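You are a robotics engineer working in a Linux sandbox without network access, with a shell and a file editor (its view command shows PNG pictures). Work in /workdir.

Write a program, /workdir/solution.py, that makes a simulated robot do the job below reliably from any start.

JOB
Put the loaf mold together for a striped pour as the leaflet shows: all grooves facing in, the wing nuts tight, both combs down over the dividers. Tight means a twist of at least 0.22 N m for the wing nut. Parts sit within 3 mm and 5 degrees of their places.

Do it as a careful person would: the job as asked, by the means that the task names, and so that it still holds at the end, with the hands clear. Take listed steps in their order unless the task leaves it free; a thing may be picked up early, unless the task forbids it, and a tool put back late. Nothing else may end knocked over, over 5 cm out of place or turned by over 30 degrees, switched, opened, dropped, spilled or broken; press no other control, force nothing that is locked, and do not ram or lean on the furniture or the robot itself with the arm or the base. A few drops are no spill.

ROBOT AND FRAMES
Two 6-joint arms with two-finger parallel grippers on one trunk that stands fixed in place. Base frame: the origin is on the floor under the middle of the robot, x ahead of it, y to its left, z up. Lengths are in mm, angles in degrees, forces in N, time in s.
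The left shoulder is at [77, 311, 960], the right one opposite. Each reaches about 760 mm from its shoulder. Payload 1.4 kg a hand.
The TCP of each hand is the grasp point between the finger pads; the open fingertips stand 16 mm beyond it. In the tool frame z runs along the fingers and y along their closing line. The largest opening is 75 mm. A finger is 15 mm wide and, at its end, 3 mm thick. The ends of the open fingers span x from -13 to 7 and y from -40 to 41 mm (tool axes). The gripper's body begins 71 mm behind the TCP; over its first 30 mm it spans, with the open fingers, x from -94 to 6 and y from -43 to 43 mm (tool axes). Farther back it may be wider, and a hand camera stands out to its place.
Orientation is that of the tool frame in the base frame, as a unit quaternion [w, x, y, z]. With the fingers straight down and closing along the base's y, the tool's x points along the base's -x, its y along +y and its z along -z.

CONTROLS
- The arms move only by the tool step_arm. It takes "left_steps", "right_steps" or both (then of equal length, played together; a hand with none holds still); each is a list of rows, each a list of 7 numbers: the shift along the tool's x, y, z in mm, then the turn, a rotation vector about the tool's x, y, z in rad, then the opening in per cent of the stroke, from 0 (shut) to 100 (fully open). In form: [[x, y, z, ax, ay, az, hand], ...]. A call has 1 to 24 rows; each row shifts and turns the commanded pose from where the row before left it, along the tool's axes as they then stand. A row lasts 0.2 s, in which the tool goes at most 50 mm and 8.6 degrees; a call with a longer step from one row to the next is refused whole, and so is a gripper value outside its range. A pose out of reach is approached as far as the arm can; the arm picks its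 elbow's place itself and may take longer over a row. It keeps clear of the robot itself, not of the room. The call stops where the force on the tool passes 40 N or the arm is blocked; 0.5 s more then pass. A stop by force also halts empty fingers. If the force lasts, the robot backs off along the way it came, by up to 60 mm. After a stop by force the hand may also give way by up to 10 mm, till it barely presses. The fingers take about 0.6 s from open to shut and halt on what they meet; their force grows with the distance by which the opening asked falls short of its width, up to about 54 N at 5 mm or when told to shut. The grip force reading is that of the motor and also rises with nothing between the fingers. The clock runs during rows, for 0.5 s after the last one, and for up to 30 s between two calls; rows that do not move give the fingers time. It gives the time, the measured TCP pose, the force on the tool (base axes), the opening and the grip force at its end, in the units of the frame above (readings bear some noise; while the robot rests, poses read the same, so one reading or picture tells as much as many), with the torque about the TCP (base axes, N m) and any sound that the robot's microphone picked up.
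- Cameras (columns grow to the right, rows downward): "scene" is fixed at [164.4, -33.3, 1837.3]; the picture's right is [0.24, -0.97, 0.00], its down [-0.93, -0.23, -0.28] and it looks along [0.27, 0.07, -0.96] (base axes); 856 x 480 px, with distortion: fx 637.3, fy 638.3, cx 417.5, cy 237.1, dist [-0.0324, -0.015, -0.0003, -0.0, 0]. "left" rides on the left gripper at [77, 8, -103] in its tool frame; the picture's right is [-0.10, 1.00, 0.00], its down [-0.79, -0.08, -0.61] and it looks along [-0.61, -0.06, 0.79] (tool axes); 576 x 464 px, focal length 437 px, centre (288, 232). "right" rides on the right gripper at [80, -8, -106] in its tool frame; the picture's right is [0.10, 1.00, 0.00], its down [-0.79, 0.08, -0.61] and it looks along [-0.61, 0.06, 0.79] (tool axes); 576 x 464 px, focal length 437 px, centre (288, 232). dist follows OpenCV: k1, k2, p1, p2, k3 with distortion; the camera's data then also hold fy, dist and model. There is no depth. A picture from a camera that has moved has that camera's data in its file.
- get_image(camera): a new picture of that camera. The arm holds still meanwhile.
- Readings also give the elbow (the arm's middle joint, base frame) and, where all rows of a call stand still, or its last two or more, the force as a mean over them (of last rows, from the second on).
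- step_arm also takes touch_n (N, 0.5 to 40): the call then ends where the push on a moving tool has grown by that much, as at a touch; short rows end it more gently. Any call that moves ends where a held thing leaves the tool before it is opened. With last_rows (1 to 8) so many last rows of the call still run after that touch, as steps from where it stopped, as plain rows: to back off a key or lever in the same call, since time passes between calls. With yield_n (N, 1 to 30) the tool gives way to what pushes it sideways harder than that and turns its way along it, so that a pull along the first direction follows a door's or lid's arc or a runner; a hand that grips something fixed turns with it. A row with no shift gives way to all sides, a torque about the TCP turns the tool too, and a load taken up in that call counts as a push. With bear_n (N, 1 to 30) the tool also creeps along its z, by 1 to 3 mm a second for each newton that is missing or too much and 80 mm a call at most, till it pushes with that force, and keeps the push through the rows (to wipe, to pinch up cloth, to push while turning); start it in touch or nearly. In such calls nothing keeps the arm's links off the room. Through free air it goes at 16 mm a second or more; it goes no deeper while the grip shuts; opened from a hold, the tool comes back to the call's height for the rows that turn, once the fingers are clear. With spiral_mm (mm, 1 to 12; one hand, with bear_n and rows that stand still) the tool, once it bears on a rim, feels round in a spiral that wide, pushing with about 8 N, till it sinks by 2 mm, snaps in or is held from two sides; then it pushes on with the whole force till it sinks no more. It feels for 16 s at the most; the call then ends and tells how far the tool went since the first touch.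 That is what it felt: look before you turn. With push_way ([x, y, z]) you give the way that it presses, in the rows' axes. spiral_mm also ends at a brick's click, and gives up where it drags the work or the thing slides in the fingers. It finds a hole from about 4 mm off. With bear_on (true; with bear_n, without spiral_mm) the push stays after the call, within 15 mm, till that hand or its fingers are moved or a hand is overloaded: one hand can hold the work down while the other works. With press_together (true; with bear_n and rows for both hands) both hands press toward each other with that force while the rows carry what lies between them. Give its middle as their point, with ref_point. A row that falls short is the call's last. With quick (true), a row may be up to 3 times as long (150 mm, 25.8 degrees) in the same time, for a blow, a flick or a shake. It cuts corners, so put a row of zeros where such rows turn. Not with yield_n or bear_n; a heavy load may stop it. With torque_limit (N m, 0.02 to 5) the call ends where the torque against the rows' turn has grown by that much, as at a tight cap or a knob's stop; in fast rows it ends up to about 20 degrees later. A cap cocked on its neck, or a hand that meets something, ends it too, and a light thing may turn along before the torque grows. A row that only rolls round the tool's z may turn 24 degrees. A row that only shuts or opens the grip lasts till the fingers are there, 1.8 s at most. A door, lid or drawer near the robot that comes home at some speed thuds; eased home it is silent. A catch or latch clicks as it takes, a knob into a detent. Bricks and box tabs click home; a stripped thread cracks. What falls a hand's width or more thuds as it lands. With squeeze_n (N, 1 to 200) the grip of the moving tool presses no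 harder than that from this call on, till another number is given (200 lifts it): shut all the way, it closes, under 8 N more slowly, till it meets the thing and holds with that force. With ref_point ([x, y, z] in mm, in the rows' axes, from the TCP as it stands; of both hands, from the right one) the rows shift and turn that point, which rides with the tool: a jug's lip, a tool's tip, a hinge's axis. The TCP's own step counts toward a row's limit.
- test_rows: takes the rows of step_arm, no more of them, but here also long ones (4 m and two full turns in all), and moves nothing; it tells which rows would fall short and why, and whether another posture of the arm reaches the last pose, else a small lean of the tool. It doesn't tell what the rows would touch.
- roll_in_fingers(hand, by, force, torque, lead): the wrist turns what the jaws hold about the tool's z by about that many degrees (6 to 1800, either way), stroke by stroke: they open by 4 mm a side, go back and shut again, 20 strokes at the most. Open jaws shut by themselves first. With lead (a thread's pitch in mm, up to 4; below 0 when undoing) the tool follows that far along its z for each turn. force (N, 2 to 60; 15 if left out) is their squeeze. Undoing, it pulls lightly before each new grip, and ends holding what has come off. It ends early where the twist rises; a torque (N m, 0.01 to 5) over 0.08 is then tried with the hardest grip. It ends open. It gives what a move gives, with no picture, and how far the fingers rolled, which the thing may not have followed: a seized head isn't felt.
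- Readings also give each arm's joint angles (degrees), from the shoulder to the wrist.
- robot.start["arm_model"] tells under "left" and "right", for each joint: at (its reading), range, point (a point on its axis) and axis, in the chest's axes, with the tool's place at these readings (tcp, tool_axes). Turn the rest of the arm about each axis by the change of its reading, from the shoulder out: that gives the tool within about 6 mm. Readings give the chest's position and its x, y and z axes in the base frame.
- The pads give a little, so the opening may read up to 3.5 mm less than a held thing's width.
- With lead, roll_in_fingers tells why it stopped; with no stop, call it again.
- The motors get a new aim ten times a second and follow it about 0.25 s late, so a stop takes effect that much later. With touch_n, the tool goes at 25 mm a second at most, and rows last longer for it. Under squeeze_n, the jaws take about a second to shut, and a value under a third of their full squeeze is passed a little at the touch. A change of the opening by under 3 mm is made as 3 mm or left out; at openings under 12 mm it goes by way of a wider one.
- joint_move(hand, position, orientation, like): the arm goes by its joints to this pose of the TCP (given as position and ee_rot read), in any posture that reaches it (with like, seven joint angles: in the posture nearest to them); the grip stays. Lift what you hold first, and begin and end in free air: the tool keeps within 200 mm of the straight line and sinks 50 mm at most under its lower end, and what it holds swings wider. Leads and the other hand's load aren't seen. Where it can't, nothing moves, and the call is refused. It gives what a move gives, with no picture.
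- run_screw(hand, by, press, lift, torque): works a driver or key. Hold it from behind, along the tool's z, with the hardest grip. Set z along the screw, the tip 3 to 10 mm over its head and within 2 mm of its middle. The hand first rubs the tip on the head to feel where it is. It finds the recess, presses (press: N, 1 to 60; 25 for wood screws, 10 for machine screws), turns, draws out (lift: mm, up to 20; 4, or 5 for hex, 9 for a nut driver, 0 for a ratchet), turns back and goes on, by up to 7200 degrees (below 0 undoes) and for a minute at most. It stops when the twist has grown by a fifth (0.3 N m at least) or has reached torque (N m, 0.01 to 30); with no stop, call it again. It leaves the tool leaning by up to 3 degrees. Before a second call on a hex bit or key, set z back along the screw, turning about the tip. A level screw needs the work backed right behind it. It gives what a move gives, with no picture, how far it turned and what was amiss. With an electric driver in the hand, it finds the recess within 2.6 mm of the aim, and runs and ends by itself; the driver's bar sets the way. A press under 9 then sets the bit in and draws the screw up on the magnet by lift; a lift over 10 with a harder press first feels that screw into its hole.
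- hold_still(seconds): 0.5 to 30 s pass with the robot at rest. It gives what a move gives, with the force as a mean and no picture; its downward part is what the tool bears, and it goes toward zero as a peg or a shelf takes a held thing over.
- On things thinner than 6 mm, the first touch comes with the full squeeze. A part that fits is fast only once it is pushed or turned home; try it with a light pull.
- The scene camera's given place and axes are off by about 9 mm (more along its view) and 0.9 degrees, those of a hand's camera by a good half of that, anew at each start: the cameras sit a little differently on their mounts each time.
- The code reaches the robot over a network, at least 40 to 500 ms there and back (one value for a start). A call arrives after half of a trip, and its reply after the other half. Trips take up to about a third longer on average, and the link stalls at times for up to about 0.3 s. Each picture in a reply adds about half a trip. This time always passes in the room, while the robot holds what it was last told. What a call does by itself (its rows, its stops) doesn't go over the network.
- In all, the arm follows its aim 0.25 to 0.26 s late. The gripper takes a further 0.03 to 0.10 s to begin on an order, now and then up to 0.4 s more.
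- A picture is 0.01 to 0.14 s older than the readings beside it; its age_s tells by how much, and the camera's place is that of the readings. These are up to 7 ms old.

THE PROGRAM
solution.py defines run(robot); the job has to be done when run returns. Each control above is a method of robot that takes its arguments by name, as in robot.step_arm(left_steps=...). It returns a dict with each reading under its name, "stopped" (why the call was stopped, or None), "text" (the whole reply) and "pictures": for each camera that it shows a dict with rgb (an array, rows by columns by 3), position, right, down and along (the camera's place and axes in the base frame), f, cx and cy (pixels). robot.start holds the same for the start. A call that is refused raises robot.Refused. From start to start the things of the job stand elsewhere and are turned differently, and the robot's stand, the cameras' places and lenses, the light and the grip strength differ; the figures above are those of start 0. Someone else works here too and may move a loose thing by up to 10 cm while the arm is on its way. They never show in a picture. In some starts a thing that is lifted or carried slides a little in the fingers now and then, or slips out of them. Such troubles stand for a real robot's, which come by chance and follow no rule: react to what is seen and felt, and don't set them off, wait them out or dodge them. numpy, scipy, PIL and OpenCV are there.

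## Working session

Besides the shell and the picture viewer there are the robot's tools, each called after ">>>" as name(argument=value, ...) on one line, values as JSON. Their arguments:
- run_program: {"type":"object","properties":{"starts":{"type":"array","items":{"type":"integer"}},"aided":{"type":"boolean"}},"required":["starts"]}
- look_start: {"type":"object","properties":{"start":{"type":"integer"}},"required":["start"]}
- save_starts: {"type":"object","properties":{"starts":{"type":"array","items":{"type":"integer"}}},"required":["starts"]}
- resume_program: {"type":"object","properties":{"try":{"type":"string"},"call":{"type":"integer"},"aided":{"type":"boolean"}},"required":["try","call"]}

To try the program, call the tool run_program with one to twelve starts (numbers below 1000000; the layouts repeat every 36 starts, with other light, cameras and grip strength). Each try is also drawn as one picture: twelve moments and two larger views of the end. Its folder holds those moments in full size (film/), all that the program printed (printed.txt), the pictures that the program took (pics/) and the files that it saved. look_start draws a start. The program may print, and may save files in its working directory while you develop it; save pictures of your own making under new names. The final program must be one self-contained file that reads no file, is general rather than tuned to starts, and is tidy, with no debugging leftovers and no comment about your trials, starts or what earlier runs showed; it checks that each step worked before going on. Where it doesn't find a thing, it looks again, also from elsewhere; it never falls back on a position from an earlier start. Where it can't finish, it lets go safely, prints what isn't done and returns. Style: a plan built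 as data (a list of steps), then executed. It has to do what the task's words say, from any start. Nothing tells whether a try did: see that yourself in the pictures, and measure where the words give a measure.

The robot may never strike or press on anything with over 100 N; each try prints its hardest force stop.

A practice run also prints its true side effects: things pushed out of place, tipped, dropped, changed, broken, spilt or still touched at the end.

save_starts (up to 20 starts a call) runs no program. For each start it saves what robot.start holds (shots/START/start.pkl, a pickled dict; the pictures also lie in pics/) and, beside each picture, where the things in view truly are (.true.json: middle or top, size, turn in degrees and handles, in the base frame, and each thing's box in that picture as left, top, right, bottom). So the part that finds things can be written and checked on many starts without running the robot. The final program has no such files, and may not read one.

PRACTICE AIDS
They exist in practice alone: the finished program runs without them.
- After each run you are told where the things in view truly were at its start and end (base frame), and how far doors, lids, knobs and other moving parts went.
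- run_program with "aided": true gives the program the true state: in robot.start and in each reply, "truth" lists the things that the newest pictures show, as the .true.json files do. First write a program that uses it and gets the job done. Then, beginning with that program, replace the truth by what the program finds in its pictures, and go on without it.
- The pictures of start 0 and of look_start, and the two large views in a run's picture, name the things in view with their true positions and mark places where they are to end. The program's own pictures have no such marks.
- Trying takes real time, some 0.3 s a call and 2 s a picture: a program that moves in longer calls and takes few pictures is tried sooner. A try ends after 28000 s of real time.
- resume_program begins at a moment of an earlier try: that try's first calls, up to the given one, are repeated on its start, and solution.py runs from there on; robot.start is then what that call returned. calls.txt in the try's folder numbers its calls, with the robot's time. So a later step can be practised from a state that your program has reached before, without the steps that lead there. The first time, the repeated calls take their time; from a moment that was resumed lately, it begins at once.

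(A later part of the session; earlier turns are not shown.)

```bash
cd /workdir && cat src/g_plan.py
```

```text
# ---------------------------------------------------------------- where the parts belong

class Seat:
    """A part's place on the base. The part starts to engage `entry` mm above it, in the parts of kind `guide`."""

    def __init__(self, name, kind, place, yaws, entry, guide=None):
        self.name, self.kind, self.entry, self.guide = name, kind, entry, guide
        self.poses = [frame(turn(Z, yaw), place) for yaw in yaws]
        self.place = np.array(place, float)


WALL_TOP = BASE_THICK + WALL_HIGH
WALL_SEATS = [Seat(f'long wall {n + 1}', 'wall', (0, j * STUD_Y, BASE_THICK), [90 - 90 * j], STUD_TOP - BASE_THICK)
              for n, j in enumerate(BOTH)]
PLATE_SEATS = [Seat(f'end plate {n + 1}', 'plate', (i * GROOVE_X, 0, BASE_THICK), [-90 * i], WALL_HIGH, 'wall')
               for n, i in enumerate(BOTH)]
NUT_SEATS = [Seat(f'wing nut {n + 1}', 'nut', (i * STUD_X, j * STUD_Y, STUD_TOP), range(0, 360, 15), 0)
             for n, (i, j) in enumerate([(-1, -1), (1, 1), (-1, 1), (1, -1)])]
DIVIDER_SEATS = [Seat(f'divider {n + 1}', 'divider', (0, k * LANE, BASE_THICK), [0, 180], WALL_HIGH, 'plate')
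                 for n, k in enumerate((0, -1, 1))]
COMB_SEATS = [Seat(f'comb {n + 1}', 'comb', (i * NOTCH_X, 0, WALL_TOP - NOTCH_DEEP), [90, -90], 23, 'wall')
              for n, i in enumerate(BOTH)]
SEATS = WALL_SEATS + PLATE_SEATS + NUT_SEATS + DIVIDER_SEATS + COMB_SEATS
MOLD = np.array([[[-127, -74, 0], [127, 74, 112]]], float)


# ---------------------------------------------------------------- ways to hold a part

FINGERTIP = np.array([[6.7, 0, TIP], [-4.5, 0, TIP], [-9.0, 0, 10.0]])
GRIP_DEPTH = {'wall': 28.0, 'plate': 26.0, 'divider': 24.0, 'comb': 11.5}
WING_SPAN, WING_TIPS = 35.0, np.array([0, 0, 13.5])
NUT_PAD = np.array([0.8, 0, 9])
LEANS, ROUGH_LEANS = range(-44, 45, 4), range(-56, 57, 7)
LIFT, SWEEP_OPENING = 35.0, 9.0


def stations(start, goal, step):
    mm, degrees = apart(start, goal)
    count = max(1, math.ceil((mm + 2.5 * degrees) / step))
    return [between(start, goal, k / count) for k in range(count + 1)]


def upright(T):
    return T[2, 2] > 0.8


def pinch(point, down, across, lean, depth, pad, cant=0):
    """The tool frame that has the pad's point `pad` on the line down through `point`, and its tips `depth` below."""
    R = turn(np.cross(across, down), cant) @ turn(across, lean) @ axes_zy(down, across)
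    T = frame(R, point - R @ pad)
    return shifted(T, down * (depth - ((apply(T, FINGERTIP) - point) @ down).max()))


class Grip:
    """The tool's frame in a part's frame, the way along which it comes in, and the width between the pads."""

    def __init__(self, local, way, width, cost=0.0, margin=13.0):
        self.local, self.way, self.width, self.cost = local, way, width, cost
        self.opening, self.steepness = min(STROKE, width + margin), -local[2, 2]
        self.on_top = way[2] < -0.99

    def at(self, T, back=0.0):
        """The tool's frame for a part at T, this far before it gets there."""
        return T @ shifted(self.local, -back * self.way)


def nut_holds(down, rough):
    """By the wing tips, or roughly by the hub's two ends."""
    holds = []
    for cant in (-30, -20, -10, 0, 10, 20, 30) if rough else (0,):
        dip = abs(math.sin(math.radians(cant)))
        holds.append((WING_TIPS, down, unit(X - down * down[0]), (10 if down[2] < -0.8 else 7.4) - 17.5 * dip, NUT_PAD, cant, WING_SPAN, abs(cant) / 6))
        if rough and abs(down[2]) < 0.6:
            holds.append((HUB_HIGH / 2 * Z, down, unit(Z - down * down[2]), -1 - 3 * dip, NUT_PAD, cant, 11.5, 1 + abs(cant) / 6))
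    return holds


def slab_holds(kind, down, rough):
    """By the two faces at the top; if the part has fallen over, also at its other edges or across its height."""
    length, thickness, height = np.diff(SHAPES[kind].bounds, axis=0)[0]
    shifts, depth = length * np.array([-0.3, -0.15, 0, 0.15, 0.3] if rough else [0]), GRIP_DEPTH[kind]
    holds = [([x, 0, height], -Z, Y, depth, thickness, abs(x) / 10) for x in shifts]
    if rough and down[2] > -0.95:
        side = math.copysign(1, down[1])
        holds += [([x, 0, z], way, Y, 12.0, thickness, 2 + abs(x) / 10) for x in shifts for z, way in ((height, -Z), (0, Z))]
        holds += [([s * length / 2, 0, z * height], -s * X, Y, 16.0, thickness, length / 25) for s in BOTH for z in (0.2, 0.5, 0.8)]
        holds += [([x, -side * thickness / 2, height / 2], side * Y, Z, deep, height, cost + abs(x) / 25)
                  for x in shifts for deep, cost in ((thickness - 1.5, 0), (0.6 * thickness, 2))]
    return [(point, way, across, deep, [-0.2 * deep, 0, TIP - 0.6 * deep], 0, width, cost)
            for point, way, across, deep, width, cost in holds if way @ down > -0.2 and width < STROKE]


def grips(kind, T, rough=False):
    """The ways to take hold of a part that rests at T; `rough` ones are second best."""
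    down = -T[2, :3]
    holds = nut_holds(down, rough) if kind == 'nut' else slab_holds(kind, down, rough)
    found = [Grip(pinch(np.array(point), way, flip * across, lean, depth, pad, cant), way, width, cost + (lean / 35) ** 2)
             for point, way, across, depth, pad, cant, width, cost in holds for lean in (ROUGH_LEANS if rough else LEANS) for flip in BOTH]
    own = placed(SHAPES[kind].hull, np.eye(4))
    palm = gripper_shape(STROKE, np.array([80.0, 0, -106])).hull[2 * len(FINGER_SLABS):]
    return [grip for grip in found if separation(placed(palm, grip.local), own) > 4]


def strain(space, T, opening, rise, way=-Z):
    """How awkward it is to bring the tool to T over this last stretch of its way; infinite if it cannot be done."""
    tool = space.arm.tool
    q = tool.solve(T)
    spare = slack(q)
    if spare > 4:
        top = tool.solve(shifted(T, -rise * way))
        spare = min(spare, slack(top))
    if spare <= 4:
        return math.inf
    room = space.room(q, opening, None, 12)
    if room < 3 or space.room(top, opening, None, 12) < 6:
        return math.inf
    return 20 / spare + 12 / room


class Move:
    """One arm takes a part with one grip and lets it go at `pose`, from where it comes to `rest`."""

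    def __init__(self, cost, arm, thing, grip, pose, rest=None):
        self.cost, self.arm, self.thing, self.grip, self.pose, self.rest = cost, arm, thing, grip, pose, rest


def cheapest(moves):
    return min((move for move in moves if move and move.cost < math.inf), key=lambda move: move.cost, default=None)


class Planner:
    """Finds how a part gets to its seat: at once, or by way of places where it is set down and taken anew."""

    def __init__(self, cell, thing):
        self.cell, self.thing, self.kind = cell, thing, thing.kind
        self.spaces = {arm: cell.space(arm, [thing], alone=True).grazing() for arm in cell.arms.values()}
        mold = placed(MOLD, cell.base.T if cell.site is None else cell.site)
        self.later = {arm: Space(arm, np.vstack([space.obstacles, mold])) for arm, space in self.spaces.items()}
        self.obstacles = np.vstack([cell.obstacles([thing]), mold] + cell.swept())
        self.takes = self.ways_to_take(grips(self.kind, thing.T))

    def strain_at(self, arm, grip, T, rise=LIFT, way=-Z):
        return strain(self.spaces[arm], grip.at(T), grip.opening, rise, way)

    def coming_in(self, arm, grip, T):
        return self.strain_at(arm, grip, T, LIFT, T[:3, :3] @ grip.way)

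    def whim(self):
        """After a failure, other choices get their chance."""
        return self.cell.rng.uniform(0, self.thing.failures)

    def ways_to_take(self, choice):
        T = self.thing.T
        moves = [Move(grip.cost + self.coming_in(arm, grip, T) + self.whim(), arm, self.thing, grip, T) for arm in self.spaces for grip in choice]
        return sorted((move for move in moves if move.cost < math.inf), key=lambda move: move.cost)

    def into_seat(self, arm, grip, seat, cost=0.0):
        """The easiest of a seat's poses for this grip; that pose is given in the base's frame."""
        fit = grip.steepness > 0.78 and grip.width == WING_SPAN if self.kind == 'nut' else grip.steepness > 0.65 and grip.on_top
        cost += 4 * (1 - grip.steepness)
        return cheapest(Move(cost + self.strain_at(arm, grip, self.cell.base.T @ pose, seat.entry + 15) + self.whim(), arm, self.thing, grip, pose)
                        for pose in seat.poses if fit)

    def direct(self, seat):
        return cheapest(self.into_seat(take.arm, take.grip, seat, take.cost) for take in self.takes)

    def free_place(self, attitude):
        """A random pose in this attitude on the table or on a board, and a cost for its nearness to things; or None."""
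        table, shape, rng = self.cell.table, SHAPES[self.kind], self.cell.rng
        T = frame(turn(Z, rng.uniform(0, 360)) @ attitude, [*rng.uniform([max(table.near, 230), max(table.right, -520)], [600, 560]), 0])
        corners = apply(T, shape.corners)
        if table.inset(corners).min() < (22 if self.kind == 'nut' else 8):
            return None
        floor = TABLE + BOARD_THICK * any((np.abs(apply(inv(board.T), corners)[:, :2]) < board.shape.bounds[1, :2] - 6).all()
                                         for board in self.cell.all('board'))
        T[2, 3] = floor + (HUB_RADIUS if self.kind == 'nut' and not upright(T) else -corners[:, 2].min())
        room = separation(placed(shape.hull, T), self.obstacles[tops(self.obstacles) > floor + 4])
        return None if room < 14 else (T, 25 / room + np.linalg.norm(T[:2, 3] - self.cell.base.T[:2, 3]) / 400)

    def set_down(self, take, rest):
        """The cheapest way to leave the part at `rest`. A nut that is let go tipped falls upright."""
        moves = []
        for tip in (-28, -18, 0, 18, 28) if self.kind == 'nut' and upright(rest) and not upright(take.pose) else (0,):
            pose = shifted(rest @ frame(turn(X, tip)), HUB_RADIUS * abs(math.sin(math.radians(tip))) * Z)
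            steepness = -(pose @ take.grip.local)[2, 2]
            if steepness > 0.68:
                cost = take.cost + (tip / 22) ** 2 + 3 * (1 - steepness) + self.strain_at(take.arm, take.grip, pose)
                moves.append(Move(cost, take.arm, self.thing, take.grip, pose, rest))
        return cheapest(moves)

    def to_table(self, takes, attitude, onward):
        """The best move to a free place at which one of the `onward` moves can take over."""
        moves = []
        for count in range(15000 if takes and onward else 0):
            rest, cost = self.free_place(attitude) or (None, math.inf)
            cost += first_finite(move.cost + strain(self.later[move.arm], rest @ move.grip.local, move.grip.opening, LIFT)
                                 for move in onward if rest is not None)
            move = cost < math.inf and next(filter(None, (self.set_down(take, rest) for take in takes)), None)
            if move:
                move.cost += cost
                moves.append(move)
            if len(moves) * (1 + count / 1500) > 30:
                break
        return cheapest(moves)

    def regrip(self, seat, takes=None):
        """Stand the part where it can be taken to its seat from."""
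        onward = [self.into_seat(arm, grip, seat, grip.cost) for arm in self.spaces for grip in grips(self.kind, np.eye(4))[::3]]
        takes = [take for take in takes or self.takes if take.grip.steepness > 0.25]
        return self.to_table(takes, np.eye(3), sorted(filter(None, onward), key=lambda move: move.cost))

    def clear(self):
        """Move the part out of the way, if possible so that it stands ready."""
        onward = [Move(grip.cost, arm, self.thing, grip, None) for arm in self.spaces for grip in grips(self.kind, np.eye(4)) if grip.cost < 0.25]
        return self.to_table([take for take in self.takes if take.grip.steepness > 0.25], np.eye(3), onward) or self.fetch()

    def rough_takes(self):
        return self.ways_to_take(grips(self.kind, self.thing.T, rough=True))

    def fetch(self):
        """Bring the part, held anyhow, to an open place where it is easy to take."""
        attitude = np.eye(3) if upright(self.thing.T) else self.thing.T[:3, :3]
        if self.kind != 'nut' and not upright(self.thing.T):
            attitude = rot(np.cross(attitude[:, 1] * np.sign(attitude[2, 1]), Z)) @ attitude
        choice = [grip for grip in grips(self.kind, frame(attitude), self.kind != 'nut') if grip.cost < 1.7 and (self.kind != 'nut' or grip.steepness > 0.5)]
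        onward = [Move(grip.cost, arm, self.thing, grip, None) for arm in self.spaces for grip in choice]
        return self.to_table(self.rough_takes()[:25], attitude, sorted(onward, key=lambda move: move.cost))

    def pass_on(self, take, seat):
        """Where in the air, and how, the other hand takes the part by its top from the hand that has it."""
        giver, taker, rng, moves = take.arm, self.cell.other(take.arm), self.cell.rng, []
        hand = np.vstack([placed(giver.hull(take.grip.opening), take.grip.at(np.eye(4), back)) for back in (0, 20)])
        choice = [grip for grip in grips(self.kind, np.eye(4), rough=True) if grip.steepness > 0.8
                  and all(separation(placed(taker.hull(grip.opening), grip.at(np.eye(4), back)), hand) > 7 for back in (0, 25, 50))]
        costs = [grip.cost + getattr(self.into_seat(taker, grip, seat), 'cost', 12) for grip in choice]
        for k in np.argsort(costs)[rng.integers(min(10, len(choice)), size=1200)] if choice else ():
            a, b = take.grip.local[:3, 2], choice[k].local[:3, 2]
            apart_from = unit(a - b + rng.normal(0, 0.05, 3))
            R = rot(rng.normal(0, [0.3, 0.4, 0.6])) @ axes_zy(SIDE[giver.hand] * Y, -Z) @ axes_zy(apart_from, a + b + rng.normal(0, 0.1, 3)).T
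            T = frame(R, rng.uniform([280, -160, TABLE + 100], [520, 160, TABLE + 280]) - R @ self.thing.shape.middle)
            cost = take.cost + costs[k] + (T[2, 3] - TABLE) / 150 + self.coming_in(giver, take.grip, T)
            cost += self.coming_in(taker, choice[k], T) if cost < math.inf else 0
            if cost < math.inf and separation(placed(self.thing.shape.hull, T), self.obstacles) > 30:
                qa, qb = giver.tool.solve(take.grip.at(T)), taker.tool.solve(choice[k].at(T))
                if min(separation(links(giver.hand, qa), taker.boxes(qb)), separation(links(taker.hand, qb), giver.boxes(qa))) > 20:
                    moves.append(Move(cost, taker, self.thing, choice[k], T))
            if len(moves) == 30:
                break
        return cheapest(moves)

    def take_to_pass_on(self, seat):
        """A rough hold from which the part gets to its seat, if need be by way of the other hand."""
        takes = self.rough_takes()
        direct = [(self.into_seat(take.arm, take.grip, seat, take.cost), take) for take in takes[:40]]
        options = [pair for pair in direct if pair[0]] or [(self.pass_on(take, seat), take) for take in takes[:8] + takes[8:64:7]]
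        return min((pair for pair in options if pair[0]), key=lambda pair: pair[0].cost, default=(None, None))[1]

    def draw_back(self, point):
        """Slide the standing part along its length, away from a point, until only one of its clips holds it."""
        T, own = self.thing.T, self.thing.shape.hull + [[0, -4, 6], [0, 4, 0]]
        way = T[:3, 0] * np.sign((T[:3, 3] - point) @ T[:3, 0])
        others = np.vstack([placed(thing.shape.hull, thing.T) for thing in self.cell.things if thing is not self.thing])
        for stroke in (74, 60, 45):
            rest = shifted(T, stroke * way)
            if separation(placed(own, rest), others) > 0:
                move = cheapest(Move(take.cost + self.strain_at(take.arm, take.grip, rest), take.arm, self.thing, take.grip, rest, rest)
                                for take in self.takes)
                if move:
                    return move
        return None

    def awkwardness(self, point):
        """How hemmed in, or how far out of reach, a part would be at this point."""
        dot, tall = placed(np.zeros((1, 2, 3)), frame(None, point + 60 * Z)), self.obstacles[tops(self.obstacles) > point[2] + 25]
        far = min(np.linalg.norm((point - shoulder(hand))[:2]) for hand in SIDE)
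        return (110 - separation(dot, tall, 110)) / 10 + max(0, far - 450) / 10 + max(0, 60 - self.cell.table.inset(point)) / 10

    def sweep(self):
        """A stroke of the fingertips that slides the part to where it is easier to get at. The move's pose is the tool's last."""
        thing, rng, moves = self.thing, self.cell.rng, []
        own, floor = placed(thing.shape.hull, thing.T), self.cell.floor(thing.middle[None, :2])[0]
        others = self.cell.obstacles([thing])
        others = others[tops(others) > floor + 4]
        room = min(6, separation(own, others))
        for _ in range(4000):
            bearing = rng.uniform(0, 360) if self.kind == 'nut' else heading(thing.T[:3, 0]) + 90 * rng.integers(4)
            arm, stroke = list(self.spaces)[rng.integers(2)], level(bearing) * rng.uniform(20, 80)
            way = [shifted(thing.T, share * stroke) for share in (0.25, 0.5, 0.75, 1)]
            if self.cell.table.inset(thing.middle + stroke) < 25 or min(separation(placed(thing.shape.hull, T), others) for T in way) < room - 1:
                continue
            R = turn(level(rng.uniform(0, 360)), rng.uniform(0, 62)) @ turn(Z, rng.uniform(0, 360)) @ TOOL_DOWN
            tips = np.vstack([FINGERTIP + s * (SWEEP_OPENING / 2 + 3) * Y for s in BOTH]) @ R.T
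            T = frame(R, [*(thing.middle - tips.mean(0))[:2], floor + min(3.0, thing.shape.bounds[1, 1] - 1.5) - tips[:, 2].min()])
            if slack(arm.tool.solve(T)) < 0:
                continue
            first = next(pose for pose in (shifted(T, -back * level(bearing)) for back in range(12, 400, 4))
                         if separation(placed(arm.hull(SWEEP_OPENING), pose), own) > 4)
            last = shifted(first, stroke + 4 * level(bearing))
            cost = self.awkwardness(thing.middle + stroke) + self.whim() + apart(first, T)[0] / 15
            for pose in (first, between(first, last, 0.5), last):
                cost += strain(self.spaces[arm], pose, SWEEP_OPENING, LIFT) / 3 if cost < math.inf else 0
            if cost < math.inf:
                moves.append(Move(cost, arm, thing, Grip(inv(thing.T) @ first, -thing.T[2, :3], SWEEP_OPENING, margin=0), last, way[-1]))
            if len(moves) == 60:
                break
        return cheapest(moves)


def first_finite(costs):
    return next((cost for cost in costs if cost < math.inf), math.inf)
```

```bash
cd /workdir && cat src/h_hands.py src/i_fitting.py
```

```text
# ---------------------------------------------------------------- handling

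SQUEEZE = {'nut': 18, 'wings': 30, 'base': 20}
CLIP = np.array([[-13, -7, 0], [13, 7, 18]])


def holds(gap, width):
    return abs(gap - width + 0.5) < min(4.0, 0.75 * width)


class Lost(Trouble):
    """A thing is not where it was believed to be."""

    def __init__(self, thing):
        super().__init__(f'lost sight of a {thing.kind}')
        self.thing = thing


class Hands(Cell):
    """Reaching, watching, taking and putting down."""

    def mark_clips(self):
        """The clips that hold plates and dividers upright stay behind when these are taken."""
        for thing in self.loose('plate') + self.loose('divider'):
            bounds = thing.shape.bounds
            if thing.T[2, 2] > 0.98 and thing.T[2, 3] < TABLE + 16 and not thing.drawn:
                clips = placed(np.array([CLIP + bounds * Y + 0.7 * end * X for end in bounds[:, 0]]), thing.T)
                if all(np.linalg.norm(clips[:, :3].mean(0) - other[:, :3].mean(0)) > 8 for other in self.fixtures):
                    self.fixtures.append(clips)

    def rise(self, arm, height, step=12.0):
        """Go straight up by this much, or as far as the arm can."""
        lift = next(h for h in [*np.arange(height, 0, -10), 0] if not h or slack(arm.tool.solve(shifted(arm.T, h * Z))) > 2)
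        if lift:
            self.slide(arm, shifted(arm.T, lift * Z), step)

    def park(self, arm):
        self.travel(arm, arm.tool.solve(frame(TOOL_DOWN, [270, -340 * SIDE[arm.hand], 1030])))

    def reach(self, arm, T, opening=None, onward=(), without=()):
        """Travel to a true pose. The other arm makes way if it is near that pose or those that follow."""
        goals = [arm.tool.solve(pose) for pose in (T, *onward)]
        if min(map(slack, goals)) < 0:
            raise Trouble('a place is out of reach')
        other = self.other(arm)
        if not other.held and min(separation(arm.boxes(q, opening), other.boxes()) for q in goals) < 30:
            self.park(other)
        try:
            self.travel(arm, goals[0], opening, without)
        except NoWay:
            if other.held:
                raise
            self.park(other)
            self.travel(arm, goals[0], opening, without)

    def expect(self, arm, *things, also=()):
        """Look, and follow these things if they have shifted a little. Gives those that were seen, of the others `also`."""
        view = self.picture(arm)
        matches = self.regard(view)
        for thing in things:
            for mm, degrees in ((3, 3), (9, 10)):
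                if thing in matches and not matches[thing].good:
                    matches[thing] = self.follow(view, thing, thing.play(mm, degrees))
        return [thing for thing in (*things, *also) if thing in matches and matches[thing].good]

    def follow(self, view, thing, S):
        """Fit a thing that may have moved by S; the belief changes only if it fits well."""
        before, solids = self.belief.P.copy(), self.solids(thing)
        self.belief.loosen(thing, S)
        found, take = self.belief.measure(view, thing, solids, Trace(view, thing.shape, thing.T, solids))
        found.good = found.support > 0.65 and found.surprise < 25 and found.seen > (15 if thing.kind == 'nut' else 35)
        note('   follow', thing.kind, round(found.support, 2), found.good and dT(thing.T, found.T))
        if found.good:
            take()
        else:
            self.belief.P = before
        return found

    def viewpoints(self, arm, point, count, keep_clear=(), distance=(150, 330), rise=(15, 75)):
        """Joint readings at which the arm's camera looks at a point."""
        space = Space(arm, np.vstack([self.space(arm).obstacles, *keep_clear]))
        home, mount, found = heading(shoulder(arm.hand) - point), inv(arm.camera.local), []
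        for _ in range(count * 60):
            up = math.radians(self.rng.uniform(*rise))
            way = level(home + self.rng.normal(0, 60)) * math.cos(up) + Z * math.sin(up)
            R = axes_zy(-way, X) @ turn(Z, self.rng.uniform(0, 360)) @ turn(X, -self.rng.uniform(3, 14))
            q = arm.tool.solve(frame(R, point + way * self.rng.uniform(*distance)) @ mount)
            if slack(q) > 5 and space.room(q, STROKE, None, 26) > 25:
                found.append(q)
                if len(found) == count:
                    break
        if space.room(arm.q, STROKE, None, 26) > 20:
            found.append(arm.q)
        return found

    def watch(self, arm, things, points, keep_clear=()):
        """Bring a free hand's camera to where it best tells how these things stand at these points."""
        others = [(gripper_shape(self.other(arm).gap), self.other(arm).T)]
        fingers, prior = gripper_shape(STROKE), np.linalg.inv(spread(2, 2))

        def doubt(q):
            T = arm.tool.place(q)
            arm.lens.camera, total = Thing('camera', T @ arm.camera.local), 0.0
            for thing in things:
                solids = others + [(fingers, T)] + [(t.shape, t.T) for t in self.things if t is not thing and t.parent]
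                trace = Trace(arm.lens, thing.shape, thing.T, solids, 10.0)
                H = prior.copy()
                if trace.count:
                    weight = trace.weight / (1 + 0.16 * np.bincount(trace.edge, trace.weight))[trace.edge]
                    H += (trace.J.T * weight) @ trace.J
                for p in apply(inv(thing.T), points):
                    A = adjoint(frame(None, -p))[:3]
                    total += np.trace(A @ np.linalg.solve(H, A.T))
            return total * (0.7 if q is arm.q else 1 + np.abs(q - arm.q).sum() / 1500)

        for q in sorted(self.viewpoints(arm, np.mean(points, 0), 24, keep_clear), key=doubt)[:4]:
            try:
                if q is not arm.q:
                    self.travel(arm, q, STROKE)
                return True
            except NoWay:
                continue
        return False

    def shut(self, arm, kind):
        if kind == 'nut':
            self.send({arm: [(arm.aim, 0.0)] * 8}, squeeze_n=6)
        self.send({arm: [(arm.aim, 0.0)] * 6}, squeeze_n=SQUEEZE.get(kind, 200))

    def attach(self, arm, thing, grip):
        """The pads have centred the part between them and, unless it is a nut, squared it."""
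        local = inv(arm.T) @ thing.T
        if thing.kind != 'nut':
            across = local[:3, np.abs(local[1, :3]).argmax()]
            local = turned_about(local, rot(np.cross(across * np.sign(across[1]), Y)), 5 * Z)
        local = shifted(local, -apply(local, apply(grip.local, NUT_PAD))[1] * Y)
        self.belief.put(thing, local, arm.tool, spread(0.1, 0.1))
        self.belief.loosen(thing, thing.play(1.5, 4 if thing.kind == 'nut' else 2))
        arm.held, arm.grip, arm.tries, thing.seat = thing, grip, 0, None
        arm.tool.load = KILOGRAMS[thing.kind]

    def detach(self, arm, T, parent, S):
        thing, arm.held, arm.tool.load = arm.held, None, 0.0
        self.belief.put(thing, T if parent is None else inv(parent.T) @ T, parent, S)

    def check_grip(self, arm):
        if not holds(arm.gap, arm.grip.width) or arm.squeeze < 3:
            thing = arm.held
            self.detach(arm, thing.T, None, spread(20, 30))
            raise Lost(thing)

    def come_in(self, arm, thing, grip):
        """Bring the open fingers to a part, looking on the way."""
        note('TAKE', thing.kind, arm.hand, thing.middle, 'lean', round(math.degrees(math.acos(-grip.at(thing.T)[2, 2]))), grip.way, grip.width)
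        start = next((back for back in (75, 55) if self.space(arm, alone=True).fits(grip.at(thing.T, back), grip.opening, 15)), LIFT)
        self.reach(arm, grip.at(thing.T, start), grip.opening, [grip.at(thing.T)])
        if thing.held:
            self.check_grip(self.other(arm))
        if not self.expect(arm, thing):
            raise Lost(thing)
        stops = [25 if thing.kind == 'nut' else LIFT, *([18] if grip.opening < grip.width + 8 else []), 8, 0]
        for back in stops[0 if start > LIFT else 1:]:
            if self.slide(arm, grip.at(thing.T, back), 6.0, free=back > 0, touch_n=7) and apart(arm.T, grip.at(thing.T, back))[0] > 3:
                note('   blocked', back, dT(grip.at(thing.T), arm.T), feel(self, arm))
                self.slide(arm, grip.at(thing.T, start))
                raise Trouble(f'the hand is blocked at a {thing.kind}')
            if back:
                self.expect(arm, thing)
        note('   at grip', dT(grip.at(thing.T), arm.T))

    def grasp(self, arm, thing, grip):
        thing.failures += 1
        self.come_in(arm, thing, grip)
        self.shut(arm, thing.kind)
        note('   shut', feel(self, arm))
        if not holds(arm.gap, grip.width):
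            self.fingers(arm, grip.opening)
            self.belief.loosen(thing, thing.play(3, 10))
            self.slide(arm, shifted(arm.T, -LIFT * thing.T[:3, :3] @ grip.way))
            raise Trouble(f'missed the grip on a {thing.kind}')
        self.attach(arm, thing, grip)
        thing.failures -= 1

    def take(self, move):
        arm, thing = move.arm, move.thing
        self.grasp(arm, thing, move.grip)
        self.rise(arm, 45 if thing.kind == 'nut' else 55, 8.0)
        note('   lifted', feel(self, arm))
        self.check_grip(arm)
        self.expect(arm, thing)
        note('   in hand', dT(inv(move.grip.local), thing.local))

    def carry(self, arm, T, onward=()):
        """Bring the held part to T and see how it now sits in the hand."""
        thing = arm.held
        try:
            self.reach(arm, T @ inv(thing.local), None, [pose @ inv(thing.local) for pose in onward])
        finally:
            self.check_grip(arm)
        self.belief.loosen(thing, thing.play(0.7, 1))
        self.expect(arm, thing)

    def lower(self, arm, T, step=8.0, **options):
        """Move the held part straight to T."""
        stopped = self.slide(arm, T @ inv(arm.held.local), step, **options)
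        self.check_grip(arm)
        return stopped

    def let_go(self, arm, T, parent, S):
        self.detach(arm, T, parent, S)
        self.go({arm: [arm.q]}, free=False)
        self.fingers(arm, arm.grip.opening, squeeze_n=200)
        self.rise(arm, 55)

    def put_down(self, move):
        arm, thing = move.arm, move.thing
        note('PUT', thing.kind, move.rest[:3, 3])
        self.carry(arm, shifted(move.pose, LIFT * Z), [move.pose])
        self.lower(arm, shifted(move.pose, 5 * Z))
        self.lower(arm, shifted(move.pose, -2.0 * Z), 2.0, free=False)
        note('   down', dT(move.pose, thing.T), feel(self, arm))
        self.leave(arm, move.rest, move.pose)

    def leave(self, arm, rest, pose):
        """Let go of a part that was to come down at `pose`, and see that it has come to rest."""
        thing = arm.held
        self.let_go(arm, shifted(rest, (thing.T - pose)[:3, 3] * [1, 1, 0]), None, spread(0.5, 0.5))
        self.belief.loosen(thing, thing.play(3, 10) if thing.kind == 'nut' else thing.play(1.5, 2))
        if not self.expect(arm, thing):
            raise Lost(thing)

    def shift(self, move):
        self.take(move)
        self.put_down(move)

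    def draw(self, move):
        """Slide a standing part along without lifting it out of its clips."""
        arm, thing = move.arm, move.thing
        note('DRAW', thing.kind, thing.middle, move.rest[:3, 3])
        stroke, thing.drawn = (move.rest - thing.T)[:3, 3], True
        self.grasp(arm, thing, move.grip)
        start = thing.T
        self.lower(arm, shifted(start, stroke + 1.5 * Z), 6.0, free=False)
        self.lower(arm, shifted(start, stroke - 2 * Z), 2.0, free=False)
        self.leave(arm, move.rest, move.pose)

    def hand_over(self, move):
        """Hold the part out, have the other hand take it by its top, and draw back."""
        taker, giver, thing = move.arm, self.other(move.arm), move.thing
        note('HAND OVER', thing.kind, move.pose[:3, 3])
        self.carry(giver, move.pose)
        self.grasp(taker, thing, move.grip)
        giver.held, giver.tool.load = None, 0.0
        self.go({arm: [arm.q] for arm in (giver, taker)}, free=False)
        self.fingers(giver, giver.grip.opening)
        self.slide(giver, shifted(giver.T, -LIFT * thing.T[:3, :3] @ giver.grip.way), 8.0)
        self.check_grip(taker)
        self.belief.loosen(thing, thing.play(2, 3))
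        self.expect(taker, thing)
        note('   in hand', dT(inv(move.grip.local), thing.local))
        self.park(giver)

    def sweep(self, move):
        """Slide a part along with the fingertips."""
        arm, thing = move.arm, move.thing
        note('SWEEP', thing.kind, thing.middle, move.rest[:3, 3])
        thing.failures += 1
        stroke = (move.pose - move.grip.at(thing.T))[:3, 3]
        self.come_in(arm, thing, move.grip)
        self.slide(arm, shifted(move.grip.at(thing.T), stroke), 5.0, free=False, touch_n=12)
        note('   swept', dT(move.pose, arm.T), feel(self, arm))
        self.slide(arm, shifted(arm.T, -8 * unit(stroke) + 3 * Z), 4.0)
        self.rise(arm, 55)
        self.fingers(arm, STROKE if self.space(arm).room(arm.q, STROKE) > 12 else SWEEP_OPENING)
        self.belief.put(thing, move.rest, None, spread(1, 1))
        self.belief.loosen(thing, thing.play(5, 15 if thing.kind == 'nut' else 4))
        if not self.expect(arm, thing):
            raise Lost(thing)


# ---------------------------------------------------------------- fitting the parts

def ends(shape, share=0.85):
    return np.array([share * shape.bounds[0, 0] * X, share * shape.bounds[1, 0] * X])


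class Fitter(Hands):
    """Puts parts into their seats."""

    def goal(self, seat, pose):
        """Where a part has to come down, given how the parts that guide it truly stand."""
        guides = self.seated(seat.guide)
        if guides:
            def offset(point, guide):
                return (apply(guide.local @ inv(guide.nominal), point) - point) * [1, 1, 0]

            points = apply(pose, ends(SHAPES[seat.kind])) * [1, 1, 0] + WALL_TOP * Z
            a, b = (offset(p, min(guides, key=lambda guide: np.linalg.norm(guide.nominal[:3, 3] - p))) for p in points)
            shift, length = (a + b) / 2, pose[:3, 0]
            if seat.kind == 'comb':
                shift += length * (np.mean([offset(points.mean(0), divider) for divider in self.seated('divider')], 0) - shift) @ length
            pose = shifted(pose @ frame(rot(Z * ((b - a) @ pose[:3, 1]) / np.linalg.norm(points[1] - points[0]))), shift)
        return self.base.T @ pose

    def misfit(self, thing, goal):
        """The largest sideways miss of a part's lower ends, and their heights above the goal."""
        points = ends(thing.shape)
        d = apply(inv(goal) @ thing.T, points) - points
        return float(np.linalg.norm(d[:, :2], axis=1).max()), d[:, 2]

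    def look_at_work(self, arm, both=True, thing=None):
        self.belief.loosen(self.base, self.base.play(0.15, 0.05))
        eyes, thing = (self.other(arm), arm) if both and self.watched else (arm,), thing or arm.held
        return any([thing in self.expect(eye, self.base, thing) for eye in eyes])

    def line_up(self, arm, goal, height, tolerance):
        """Hold the part just above its goal and correct what the cameras show to be off."""
        for attempt in range(4):
            self.lower(arm, shifted(goal(), height * Z), 6.0)
            self.look_at_work(arm, attempt == 0)
            miss, heights = self.misfit(arm.held, goal())
            note('   line up', dT(goal(), arm.held.T), round(miss, 2))
            if miss < tolerance and abs(heights.mean() - height) < 2:
                break

    def stir(self, arm, T, radius, sink=0.0):
        """Lead the held part round T in a widening spiral, and back."""
        hand = T @ inv(arm.held.local)
        offsets = [radius * (k + 5) / 25 * level(50 * k) - sink * k / 20 * Z for k in range(21)] + [-sink * Z]
        waypoints = [arm.tool.solve(shifted(hand, d)) for d in offsets]
        if min(map(slack, waypoints)) < 0:
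            raise Trouble('a seat is out of reach')
        self.go({arm: waypoints}, free=False)
        self.check_grip(arm)

    def engage(self, arm, goal, height, above=3.0):
        """Get the part's lower edge past this height."""
        for attempt in range(6):
            self.line_up(arm, goal, height + above, 0.6)
            self.lower(arm, shifted(goal(), (height - 5) * Z), 2.0, free=False)
            for radius in (2.5 + 0.4 * attempt, 4.0 + 0.6 * attempt, None):
                self.look_at_work(arm, False)
                heights = self.misfit(arm.held, goal())[1]
                note('   engage', dT(goal(), arm.held.T), heights - height, feel(self, arm))
                if heights.max() < height - 2.0:
                    return
                if radius:
                    self.stir(arm, shifted(goal(), (height - 4) * Z), radius, 2.0)
            self.belief.loosen(arm.held, arm.held.play(0.5, 1))
        raise Trouble(f'a {arm.held.kind} does not go in')

    def bring(self, move, seat, goal):
        """Hold the part over its seat, with the other hand's camera watching."""
        arm, thing = move.arm, move.thing
        self.carry(arm, shifted(goal, (seat.entry + 15) * Z), [goal])
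        keep_clear = [arm.boxes(arm.tool.solve(goal @ move.grip.local), move.grip.opening)]
        points = apply(shifted(goal, seat.entry * Z), ends(thing.shape))
        self.watched = self.watch(self.other(arm), [thing, *(self.seated(seat.guide) or [self.base])], points, keep_clear)
        self.belief.loosen(self.base, self.base.play(0.5, 0.2))
        mold = [self.base, *self.seated('wall'), *self.seated('plate')]
        seen = [part for eye in ((self.other(arm), arm) if self.watched else (arm,)) for part in self.expect(eye, self.base, thing, also=mold)]
        if not any(part in seen for part in mold):
            raise Lost(self.base)

    def insert(self, move, seat):
        arm = move.arm
        note('INSERT', seat.name)

        def goal():
            return self.goal(seat, move.pose)

        self.bring(move, seat, goal())
        self.engage(arm, goal, seat.entry)
        self.sink(arm, goal)
        self.leave_in(arm, seat, move.pose)

    def leave_in(self, arm, seat, pose):
        thing = arm.held
        self.centre(arm, lambda: self.base.T @ pose @ frame(None, 0.5 * Y * (seat.kind == 'wall')))
        self.let_go(arm, thing.T, None, np.eye(6))
        self.settle_in(thing, seat, pose)
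        self.look_at_work(arm, True, thing)
        note('   seated', dT(thing.nominal, thing.local))

    def settle_in(self, thing, seat, pose):
        """The part rests in this seat, somewhere within its play."""
        off = np.clip((inv(self.base.T @ pose) @ thing.T)[:2, 3], -2, 2)
        self.belief.put(thing, pose @ frame(None, [*(0.7 * off), 0]), self.base, spread([0.8, 0.8, 0.5], [0.5, 0.3, 0.5]))
        thing.seat, thing.nominal = seat, pose

    def sink(self, arm, goal):
        """Push the engaged part down to its seat. Where it catches, lift it clear and ease it past."""
        depth = 2 + 25 * arm.tool.load
        for attempt in range(9):
            self.lower(arm, shifted(goal(), -depth * Z), 4.0, free=False, touch_n=7 + attempt)
            self.look_at_work(arm, attempt > 0)
            heights = self.misfit(arm.held, goal())[1]
            note('   sunk', dT(goal(), arm.held.T), heights, feel(self, arm))
            if heights.mean() < 2.0 + 0.1 * attempt:
                return
            if heights.max() > 6:
                self.belief.loosen(arm.held, arm.held.play(1, 3))
                self.look_at_work(arm, False)
                self.engage(arm, goal, self.misfit(arm.held, goal())[1].max(), 6.0)
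            else:
                depth += 4
                self.stir(arm, shifted(goal(), -3 * Z), 2.5 + 0.6 * attempt, 3.0)
        raise Trouble(f'a {arm.held.kind} does not go down')

    def centre(self, arm, goal):
        """Shift the part on its seat to the middle of its play."""
        push = np.zeros(3)
        for _ in range(4):
            off = (arm.held.middle - apply(goal(), arm.held.shape.middle)) * [1, 1, 0]
            note('   centre', off)
            if np.linalg.norm(off) < 0.8:
                break
            push = 0.6 * push - 0.7 * off
            self.lower(arm, shifted(goal(), push - 0.5 * Z), 2.0, free=False)
            self.look_at_work(arm, False)
```

```bash
cd /workdir && cat src/j_nuts.py src/k_base.py
```

```text
# ---------------------------------------------------------------- the wing nuts

PITCH, THREAD = 1.0, STUD_TOP - WALL_TOP
WING_OPENING = 50.0
# The twist asked of a tight nut as the motors read it, their friction included.
TIGHT = 0.45
# Turned this far from the wing tips, the pads hold the hub and bear on the wings like a wrench.
ACROSS_HUB = 80


class Swing:
    """The half turn over which one arm can hold a nut on a stud by its wing tips.

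    Rolls count counter-clockwise from the direction away from the shoulder. Far out, the hand leans about the tips."""

    def __init__(self, arm, stud, lean):
        self.arm, self.lean, self.away = arm, lean, heading(stud - shoulder(arm.hand))
        self.low, self.first, self.high, self.cost = -90, 90, 90, math.inf

    def pose(self, foot, roll):
        """The tool frame for a nut whose hub stands at `foot`."""
        lean = -self.lean * math.cos(math.radians(roll))
        return pinch(foot + WING_TIPS, -Z, level(self.away + roll + 90), lean, 9.0, NUT_PAD)

    def roll_for(self, nut, offset):
        """The highest roll that puts the closing line `offset` degrees round from the wings."""
        top = self.high if offset else self.first + 8
        return top - (top + self.away + 90 - offset - heading(nut.T[:3, 0])) % 180

    def rate(self, space, stud):
        rolls, spare = np.arange(-115, 116, 5), []
        for roll in rolls:
            q = self.arm.tool.solve(self.pose(stud, roll))
            spare.append(slack(q) if slack(q) < 0 or roll % 15 else min(slack(q), space.room(q, WING_OPENING, None, 15)))
        windows = [min(spare[k - 38:k + 1]) for k in range(38, len(rolls))]
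        best = int(np.argmax(windows))
        if windows[best] > 2:
            self.first, self.cost = rolls[38 + best] - 5, self.lean / 8 + 15 / windows[best]
            blocked = np.concatenate([[-120], rolls[np.array(spare) <= 2], [120]])
            self.low, self.high = blocked[blocked < self.first].max() + 5, blocked[blocked > self.first].min() - 5
        return self


class NutRunner(Fitter):
    """Starts the nuts on their studs and turns them tight."""

    def swing(self, seat):
        stud, nuts = apply(self.base.T, seat.place), [nut for nut in self.all('nut') if nut.seat is seat]
        spaces = [self.space(arm, nuts, alone=True) for arm in self.arms.values()]
        return cheapest(Swing(space.arm, stud, lean).rate(space, stud) for space in spaces for lean in (0, 8, 16, 24))

    def on_stud(self, nut, seat, yaw, height, S):
        self.belief.put(nut, frame(turn(Z, yaw - heading(self.base.T[:3, 0])), seat.place + height * Z), self.base, S)
        nut.seat = seat

    def start_nut(self, move, seat):
        """Set the nut on the stud until it is seen to have centred itself on the thread."""
        arm, nut = move.arm, move.thing
        note('START', seat.name)

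        def goal():
            return self.base.T @ move.pose @ frame(turn(Z, heading((inv(self.base.T @ move.pose) @ nut.T)[:3, 0])))

        self.bring(move, seat, self.base.T @ move.pose)
        for attempt in range(4):
            self.line_up(arm, goal, 3 + attempt, 0.7)
            self.lower(arm, shifted(goal(), -3 * Z), 2.0, free=False)
            if attempt:
                self.stir(arm, shifted(goal(), -3 * Z), 1.5 + 0.5 * attempt)
            self.belief.loosen(nut, nut.play(0.5, 8))
            self.look_at_work(arm)
            note('   pressed', dT(self.base.T @ move.pose, nut.T), feel(self, arm))
            off = (inv(goal()) @ nut.T)[:3, 3]
            if math.hypot(np.linalg.norm(off[:2]) / 1.3, max(0, off[2] + 0.4) / 0.7) < 1:
                yaw = heading(nut.T[:3, 0])
                self.let_go(arm, nut.T, self.base, spread(1, 1))
                self.on_stud(nut, seat, yaw, -0.7, spread([0.15, 0.15, 0.6], [0.3, 0.3, 10]))
                if not self.look_at_work(arm, True, nut):
                    raise Lost(nut)
                note('   started', dT(move.pose, nut.local))
                return
        raise Trouble('a nut does not take on its thread')

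    def twist_felt(self, arm):
        return float(np.array(self.reply[arm.hand + '_wrist_torque']) @ Z)

    def roll(self, swing, nut, start, end, step, lift=0.0, press=0.0, **options):
        """Lead the hand round the nut from one roll to another. Gives the reason for a stop, or None."""
        rolls = np.linspace(start, end, max(1, math.ceil(abs(end - start) / step)) + 1)[1:]
        foot, arm = nut.T[:3, 3], swing.arm
        heights = [lift * math.sin(math.pi * (roll - start) / (end - start)) if lift else PITCH * (roll - start) / 360 - press for roll in rolls]
        return self.go({arm: [arm.tool.solve(swing.pose(foot + h * Z, roll)) for roll, h in zip(rolls, heights)]}, **options)

    def roll_of(self, swing):
        return wrap(heading(swing.arm.T[:3, 1]) - 90 - swing.away)

    def pinch_nut(self, swing, nut, offset, kind):
        """Shut the fingers on a nut, `offset` degrees round from its wing tips. Gives the roll at which that is."""
        arm, width = swing.arm, 2 * HUB_RADIUS if offset else WING_SPAN
        for attempt in range(6):
            roll = swing.roll_for(nut, offset)
            if abs(roll - self.roll_of(swing)) > 12:
                self.roll(swing, nut, self.roll_of(swing), roll, 7.5, 4.0, opening=WING_OPENING)
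            else:
                self.slide(arm, swing.pose(nut.T[:3, 3], roll), opening=WING_OPENING)
            self.belief.loosen(self.base, self.base.play(0.2, 0.1))
            seen = self.expect(arm, self.base, nut)
            mm = apart(arm.T, swing.pose(nut.T[:3, 3], self.roll_of(swing)))[0]
            skew = wrap(heading(nut.T[:3, 0]) - heading(arm.T[:3, 1]) + offset, 180)
            if (mm < 2.0 and abs(skew) < 9) or attempt >= 3:
                self.shut(arm, kind)
                note('   wings', nut in seen, round(mm, 1), 'skew', round(skew), 'height', round(nut.local[2, 3] - STUD_TOP, 2), 'roll', round(roll), 'gap', arm.gap)
                if abs(arm.gap - width) < 5:
                    return self.roll_of(swing)
                self.fingers(arm, WING_OPENING)
                self.belief.loosen(nut, spread([0, 0, 0.3], [0, 0, 25]))
        raise Trouble('cannot get hold of the wings of a nut')

    def release_nut(self, swing, nut, offset, start):
        arm, turned = swing.arm, start - self.roll_of(swing)
        self.on_stud(nut, nut.seat, heading(arm.T[:3, 1]) - offset, nut.local[2, 3] - STUD_TOP - PITCH * turned / 360,
                     spread([0.15, 0.15, 0.3], [0.3, 0.3, 8]))
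        self.go({arm: [arm.q]}, free=False)
        self.fingers(arm, WING_OPENING, squeeze_n=200)

    def run_down(self, swing, nut):
        """Turn the nut by its wing tips, half a turn at a time, until it bears on the wall."""
        for _ in range(int(2 * THREAD / PITCH) + 10):
            roll = self.pinch_nut(swing, nut, 0, 'wings')
            left = nut.local[2, 3] - WALL_TOP
            stopped = self.roll(swing, nut, roll, max(swing.low + 5, swing.first - 180), 7.5 if left > 1.5 else 4.0,
                                press=2.5 if left > THREAD - 2 else 0.5, free=False, torque_limit=0.25)
            note('   stroke', round(self.roll_of(swing)), feel(self, swing.arm))
            resists = stopped or self.twist_felt(swing.arm) > 0.16
            self.release_nut(swing, nut, 0, roll)
            if resists and left < 1.5:
                return
        raise Trouble('a nut does not run down its thread')

    def wrench(self, swing, nut, offset):
        """Wind the nut on in small steps. True once it bears the twist that counts as tight."""
        arm, tight = swing.arm, False
        if swing.roll_for(nut, offset) < swing.low + 15:
            return False
        start = self.pinch_nut(swing, nut, offset, 'wrench')
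        while not tight and self.roll_of(swing) > max(swing.low, start - (90 if offset else 22)):
            aim = turned_about(arm.aim, turn(Z, -4), nut.T[:3, 3])
            if slack(inverse(arm.hand, aim)) < 0 or self.send({arm: [(aim, 0.0)] * 4}):
                break
            note('      wind', round(self.roll_of(swing), 1), feel(self, arm))
            tight = self.twist_felt(arm) > TIGHT
        self.release_nut(swing, nut, offset - 10 if offset else 0, start)
        return tight

    def tighten(self, seat):
        nut, swing = next(nut for nut in self.all('nut') if nut.seat is seat), self.swing(seat)
        if swing is None:
            raise Trouble(f'{seat.name} cannot be turned from here')
        arm = swing.arm
        note('TIGHTEN', seat.name, arm.hand, swing.lean, swing.low, swing.first, swing.high)
        poses = [swing.pose(nut.T[:3, 3], roll) for roll in range(swing.low, swing.high, 30)]
        self.reach(arm, shifted(swing.pose(nut.T[:3, 3], swing.roll_for(nut, 0)), 22 * Z), WING_OPENING, poses)
        self.expect(arm, self.base, nut)
        for _ in range(3):
            self.run_down(swing, nut)
            if any(self.wrench(swing, nut, offset) for offset in (ACROSS_HUB, 0, ACROSS_HUB)):
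                self.slide(arm, shifted(arm.T, 25 * Z))
                self.belief.loosen(self.base, self.base.play(1, 1))
                self.expect(arm, self.base, nut)
                note('   tight', round(nut.local[2, 3] - WALL_TOP, 2))
                return
        raise Trouble(f'{seat.name} does not get tight')


# ---------------------------------------------------------------- drawing the base within reach

STUD_TOPS = np.array([seat.place for seat in NUT_SEATS])
TOW_OPENING = 30.0


def site_cost(T):
    """How awkward the work is with the base at T: its studs have to be near enough, yet clear of the robot."""
    studs = apply(T, STUD_TOPS)
    far = np.min([np.linalg.norm((studs - shoulder(hand))[:, :2], axis=1) for hand in SIDE], 0).max()
    askew = wrap(heading(T[:3, 0]) - 90, 180)
    return (max(0, far - 435) / 18) ** 2 + (max(0, 290 - studs[:, 0].min()) / 15) ** 2 + (askew / 75) ** 2


class Tow:
    """One hand's hold on a stud. It keeps its bearing to the shoulder while the stud turns between the pads."""

    def __init__(self, arm, stud, roll, lean):
        self.arm, self.stud, self.roll, self.lean = arm, stud, roll, lean
        self.cost, self.boxes = (roll / 60) ** 2 + (lean / 30) ** 2, []

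    def pose(self, base):
        top = apply(base, self.stud)
        return pinch(top, -Z, level(heading(top - shoulder(self.arm.hand)) + self.roll + 90), -self.lean, 24.0, [-3, 0, 3])

    def rate(self, way, obstacles):
        """Note the arm's boxes for as much of the way as it can follow."""
        for base in way:
            space = Space(self.arm, np.vstack([obstacles, placed(SHAPES['base'].hull, base)]))
            cost = strain(space, self.pose(base), TOW_OPENING, 40.0)
            if cost == math.inf:
                break
            self.cost += cost / len(way)
            self.boxes.append(self.arm.boxes(self.arm.tool.solve(self.pose(base)), TOW_OPENING))
        return self


class BaseMover(NutRunner):
    """Slides the base, by two of its studs, to where both arms can work on it."""

    def choose_site(self):
        """The best place that the base can be slid to, and the loose parts that lie in the way."""
        base, slab = self.base, self.base.shape.hull[:1]
        loose = self.all('nut') + self.all('wall')
        fixed = self.obstacles([base] + loose)
        fixed = fixed[tops(fixed) > TABLE + 4]
        room = separation(placed(slab, base.T), fixed)
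        middle = np.clip(np.mean([board.T[1, 3] for board in self.all('board')] or base.T[1, 3]), base.T[1, 3] - 100, base.T[1, 3] + 100)
        sites = [frame(turn(Z, yaw) @ base.T[:3, :3], [x, middle + y, TABLE])
                 for x in range(330, 471, 10) for y in range(-60, 61, 10) for yaw in range(-90, 91, 6)]
        costs = [1 + site_cost(T) + np.dot(apart(base.T, T), [1 / 300, 1 / 100]) for T in sites]
        best = (site_cost(base.T), base.T, [])
        for k in np.argsort(costs):
            if costs[k] >= best[0]:
                break
            overhang = max(0, -self.table.inset(apply(sites[k], base.shape.corners)).min())
            if overhang > 28:
                continue
            swept = [placed(slab, T) for T in stations(base.T, sites[k], 30.0)]
            rooms = [separation(boxes, fixed) for boxes in swept]
            if rooms[-1] < 10 or min(rooms) < min(8, room - 2):
                continue
            in_way = [thing for thing in loose if separation(placed(thing.shape.hull, thing.T), np.vstack(swept[1:])) < 8]
            cost = costs[k] + (overhang / 15) ** 2 + 12 / rooms[-1] + sum(0.3 + 3 * thing.failures for thing in in_way)
            if cost < best[0]:
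                best = (cost, sites[k], in_way)
        return best[1:]

    def choose_tows(self, site):
        """The two holds that get the base farthest toward the site, and where that is."""
        way, obstacles = stations(self.base.T, site, 30.0), self.obstacles([self.base])
        left, right = ([Tow(arm, stud, roll, lean).rate(way, obstacles) for stud in STUD_TOPS
                        for roll in range(-60, 61, 20) for lean in range(0, 45, 11)] for arm in self.arms.values())
        for count in range(len(way), 1, -1):
            pairs = [(a, b) for a in left if len(a.boxes) >= count for b in right if len(b.boxes) >= count]
            for a, b in sorted(pairs, key=lambda pair: pair[0].cost + pair[1].cost):
                if np.abs(a.stud - b.stud).max() > 0 and all(separation(a.boxes[k], b.boxes[k]) > (20 if k else 34) for k in range(count)):
                    return (a, b), way[count - 1]
        raise Trouble('the base cannot be drawn nearer')

    def tow(self, site):
        base = self.base
        tows, goal = self.choose_tows(site)
        note('TOW', dT(base.T, site), dT(goal, site), [(t.stud[:2], t.roll, t.lean) for t in tows])
        for tow in tows:
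            self.reach(tow.arm, shifted(tow.pose(base.T), 40 * Z), TOW_OPENING)
            if not self.expect(tow.arm, base):
                raise Lost(base)
        for height in (12, 0):
            self.go({tow.arm: self.line(tow.arm, shifted(tow.pose(base.T), height * Z)) for tow in tows}, free=height > 0, touch_n=10)
            for tow in tows:
                self.expect(tow.arm, base)
        self.send({tow.arm: [(tow.arm.aim, 0.0)] * 6 for tow in tows}, squeeze_n=SQUEEZE['base'])
        held = [apply(inv(tow.arm.T) @ base.T, tow.stud) for tow in tows]

        def felt():
            a, b = (apply(tow.arm.T, point) for tow, point in zip(tows, held))
            R = turn(Z, heading(b - a) - heading(tows[1].stud - tows[0].stud))
            return frame(R, [*((a + b - R @ (tows[0].stud + tows[1].stud)) / 2)[:2], TABLE])

        if all(tow.arm.gap > 2 for tow in tows):
            way = stations(base.T, goal, 8.0)[1:]
            stopped = self.go({tow.arm: [tow.arm.tool.solve(tow.pose(T)) for T in way] for tow in tows}, free=False)
            note('   towed', dT(goal, felt()), *[feel(self, t.arm) for t in tows])
            beyond = [tow.arm.tool.solve(tow.pose(between(felt(), goal, 1.8))) for tow in tows]
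            if not stopped and min(map(slack, beyond)) > 0 and np.dot(apart(felt(), goal), [1, 2.5]) < 60:
                self.go({tow.arm: [q] for tow, q in zip(tows, beyond)}, free=False)
            note('   towed', dT(goal, felt()), *[feel(self, t.arm) for t in tows])
            self.belief.put(base, felt(), None, spread([3, 3, 3], [0.3, 0.3, 2]))
        self.go({tow.arm: [tow.arm.q] for tow in tows}, free=False)
        self.send({tow.arm: [(tow.arm.aim, TOW_OPENING)] * 4 for tow in tows}, squeeze_n=200)
        self.go({tow.arm: self.line(tow.arm, shifted(tow.arm.T, 40 * Z)) for tow in tows})
        if not any([self.expect(tow.arm, base) for tow in tows]):
            raise Lost(base)
        note('   base', dT(goal, base.T))

    def place_base(self):
        for _ in range(8):
            self.site, in_way = self.choose_site()
            if apart(self.site, self.base.T)[0] == 0 and not in_way:
                break
            if not in_way:
                self.tow(self.site)
            for thing in in_way:
                move = Planner(self, thing).clear()
                if move is None:
                    thing.failures += 1
                    break
                self.shift(move)
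        self.site = None
```

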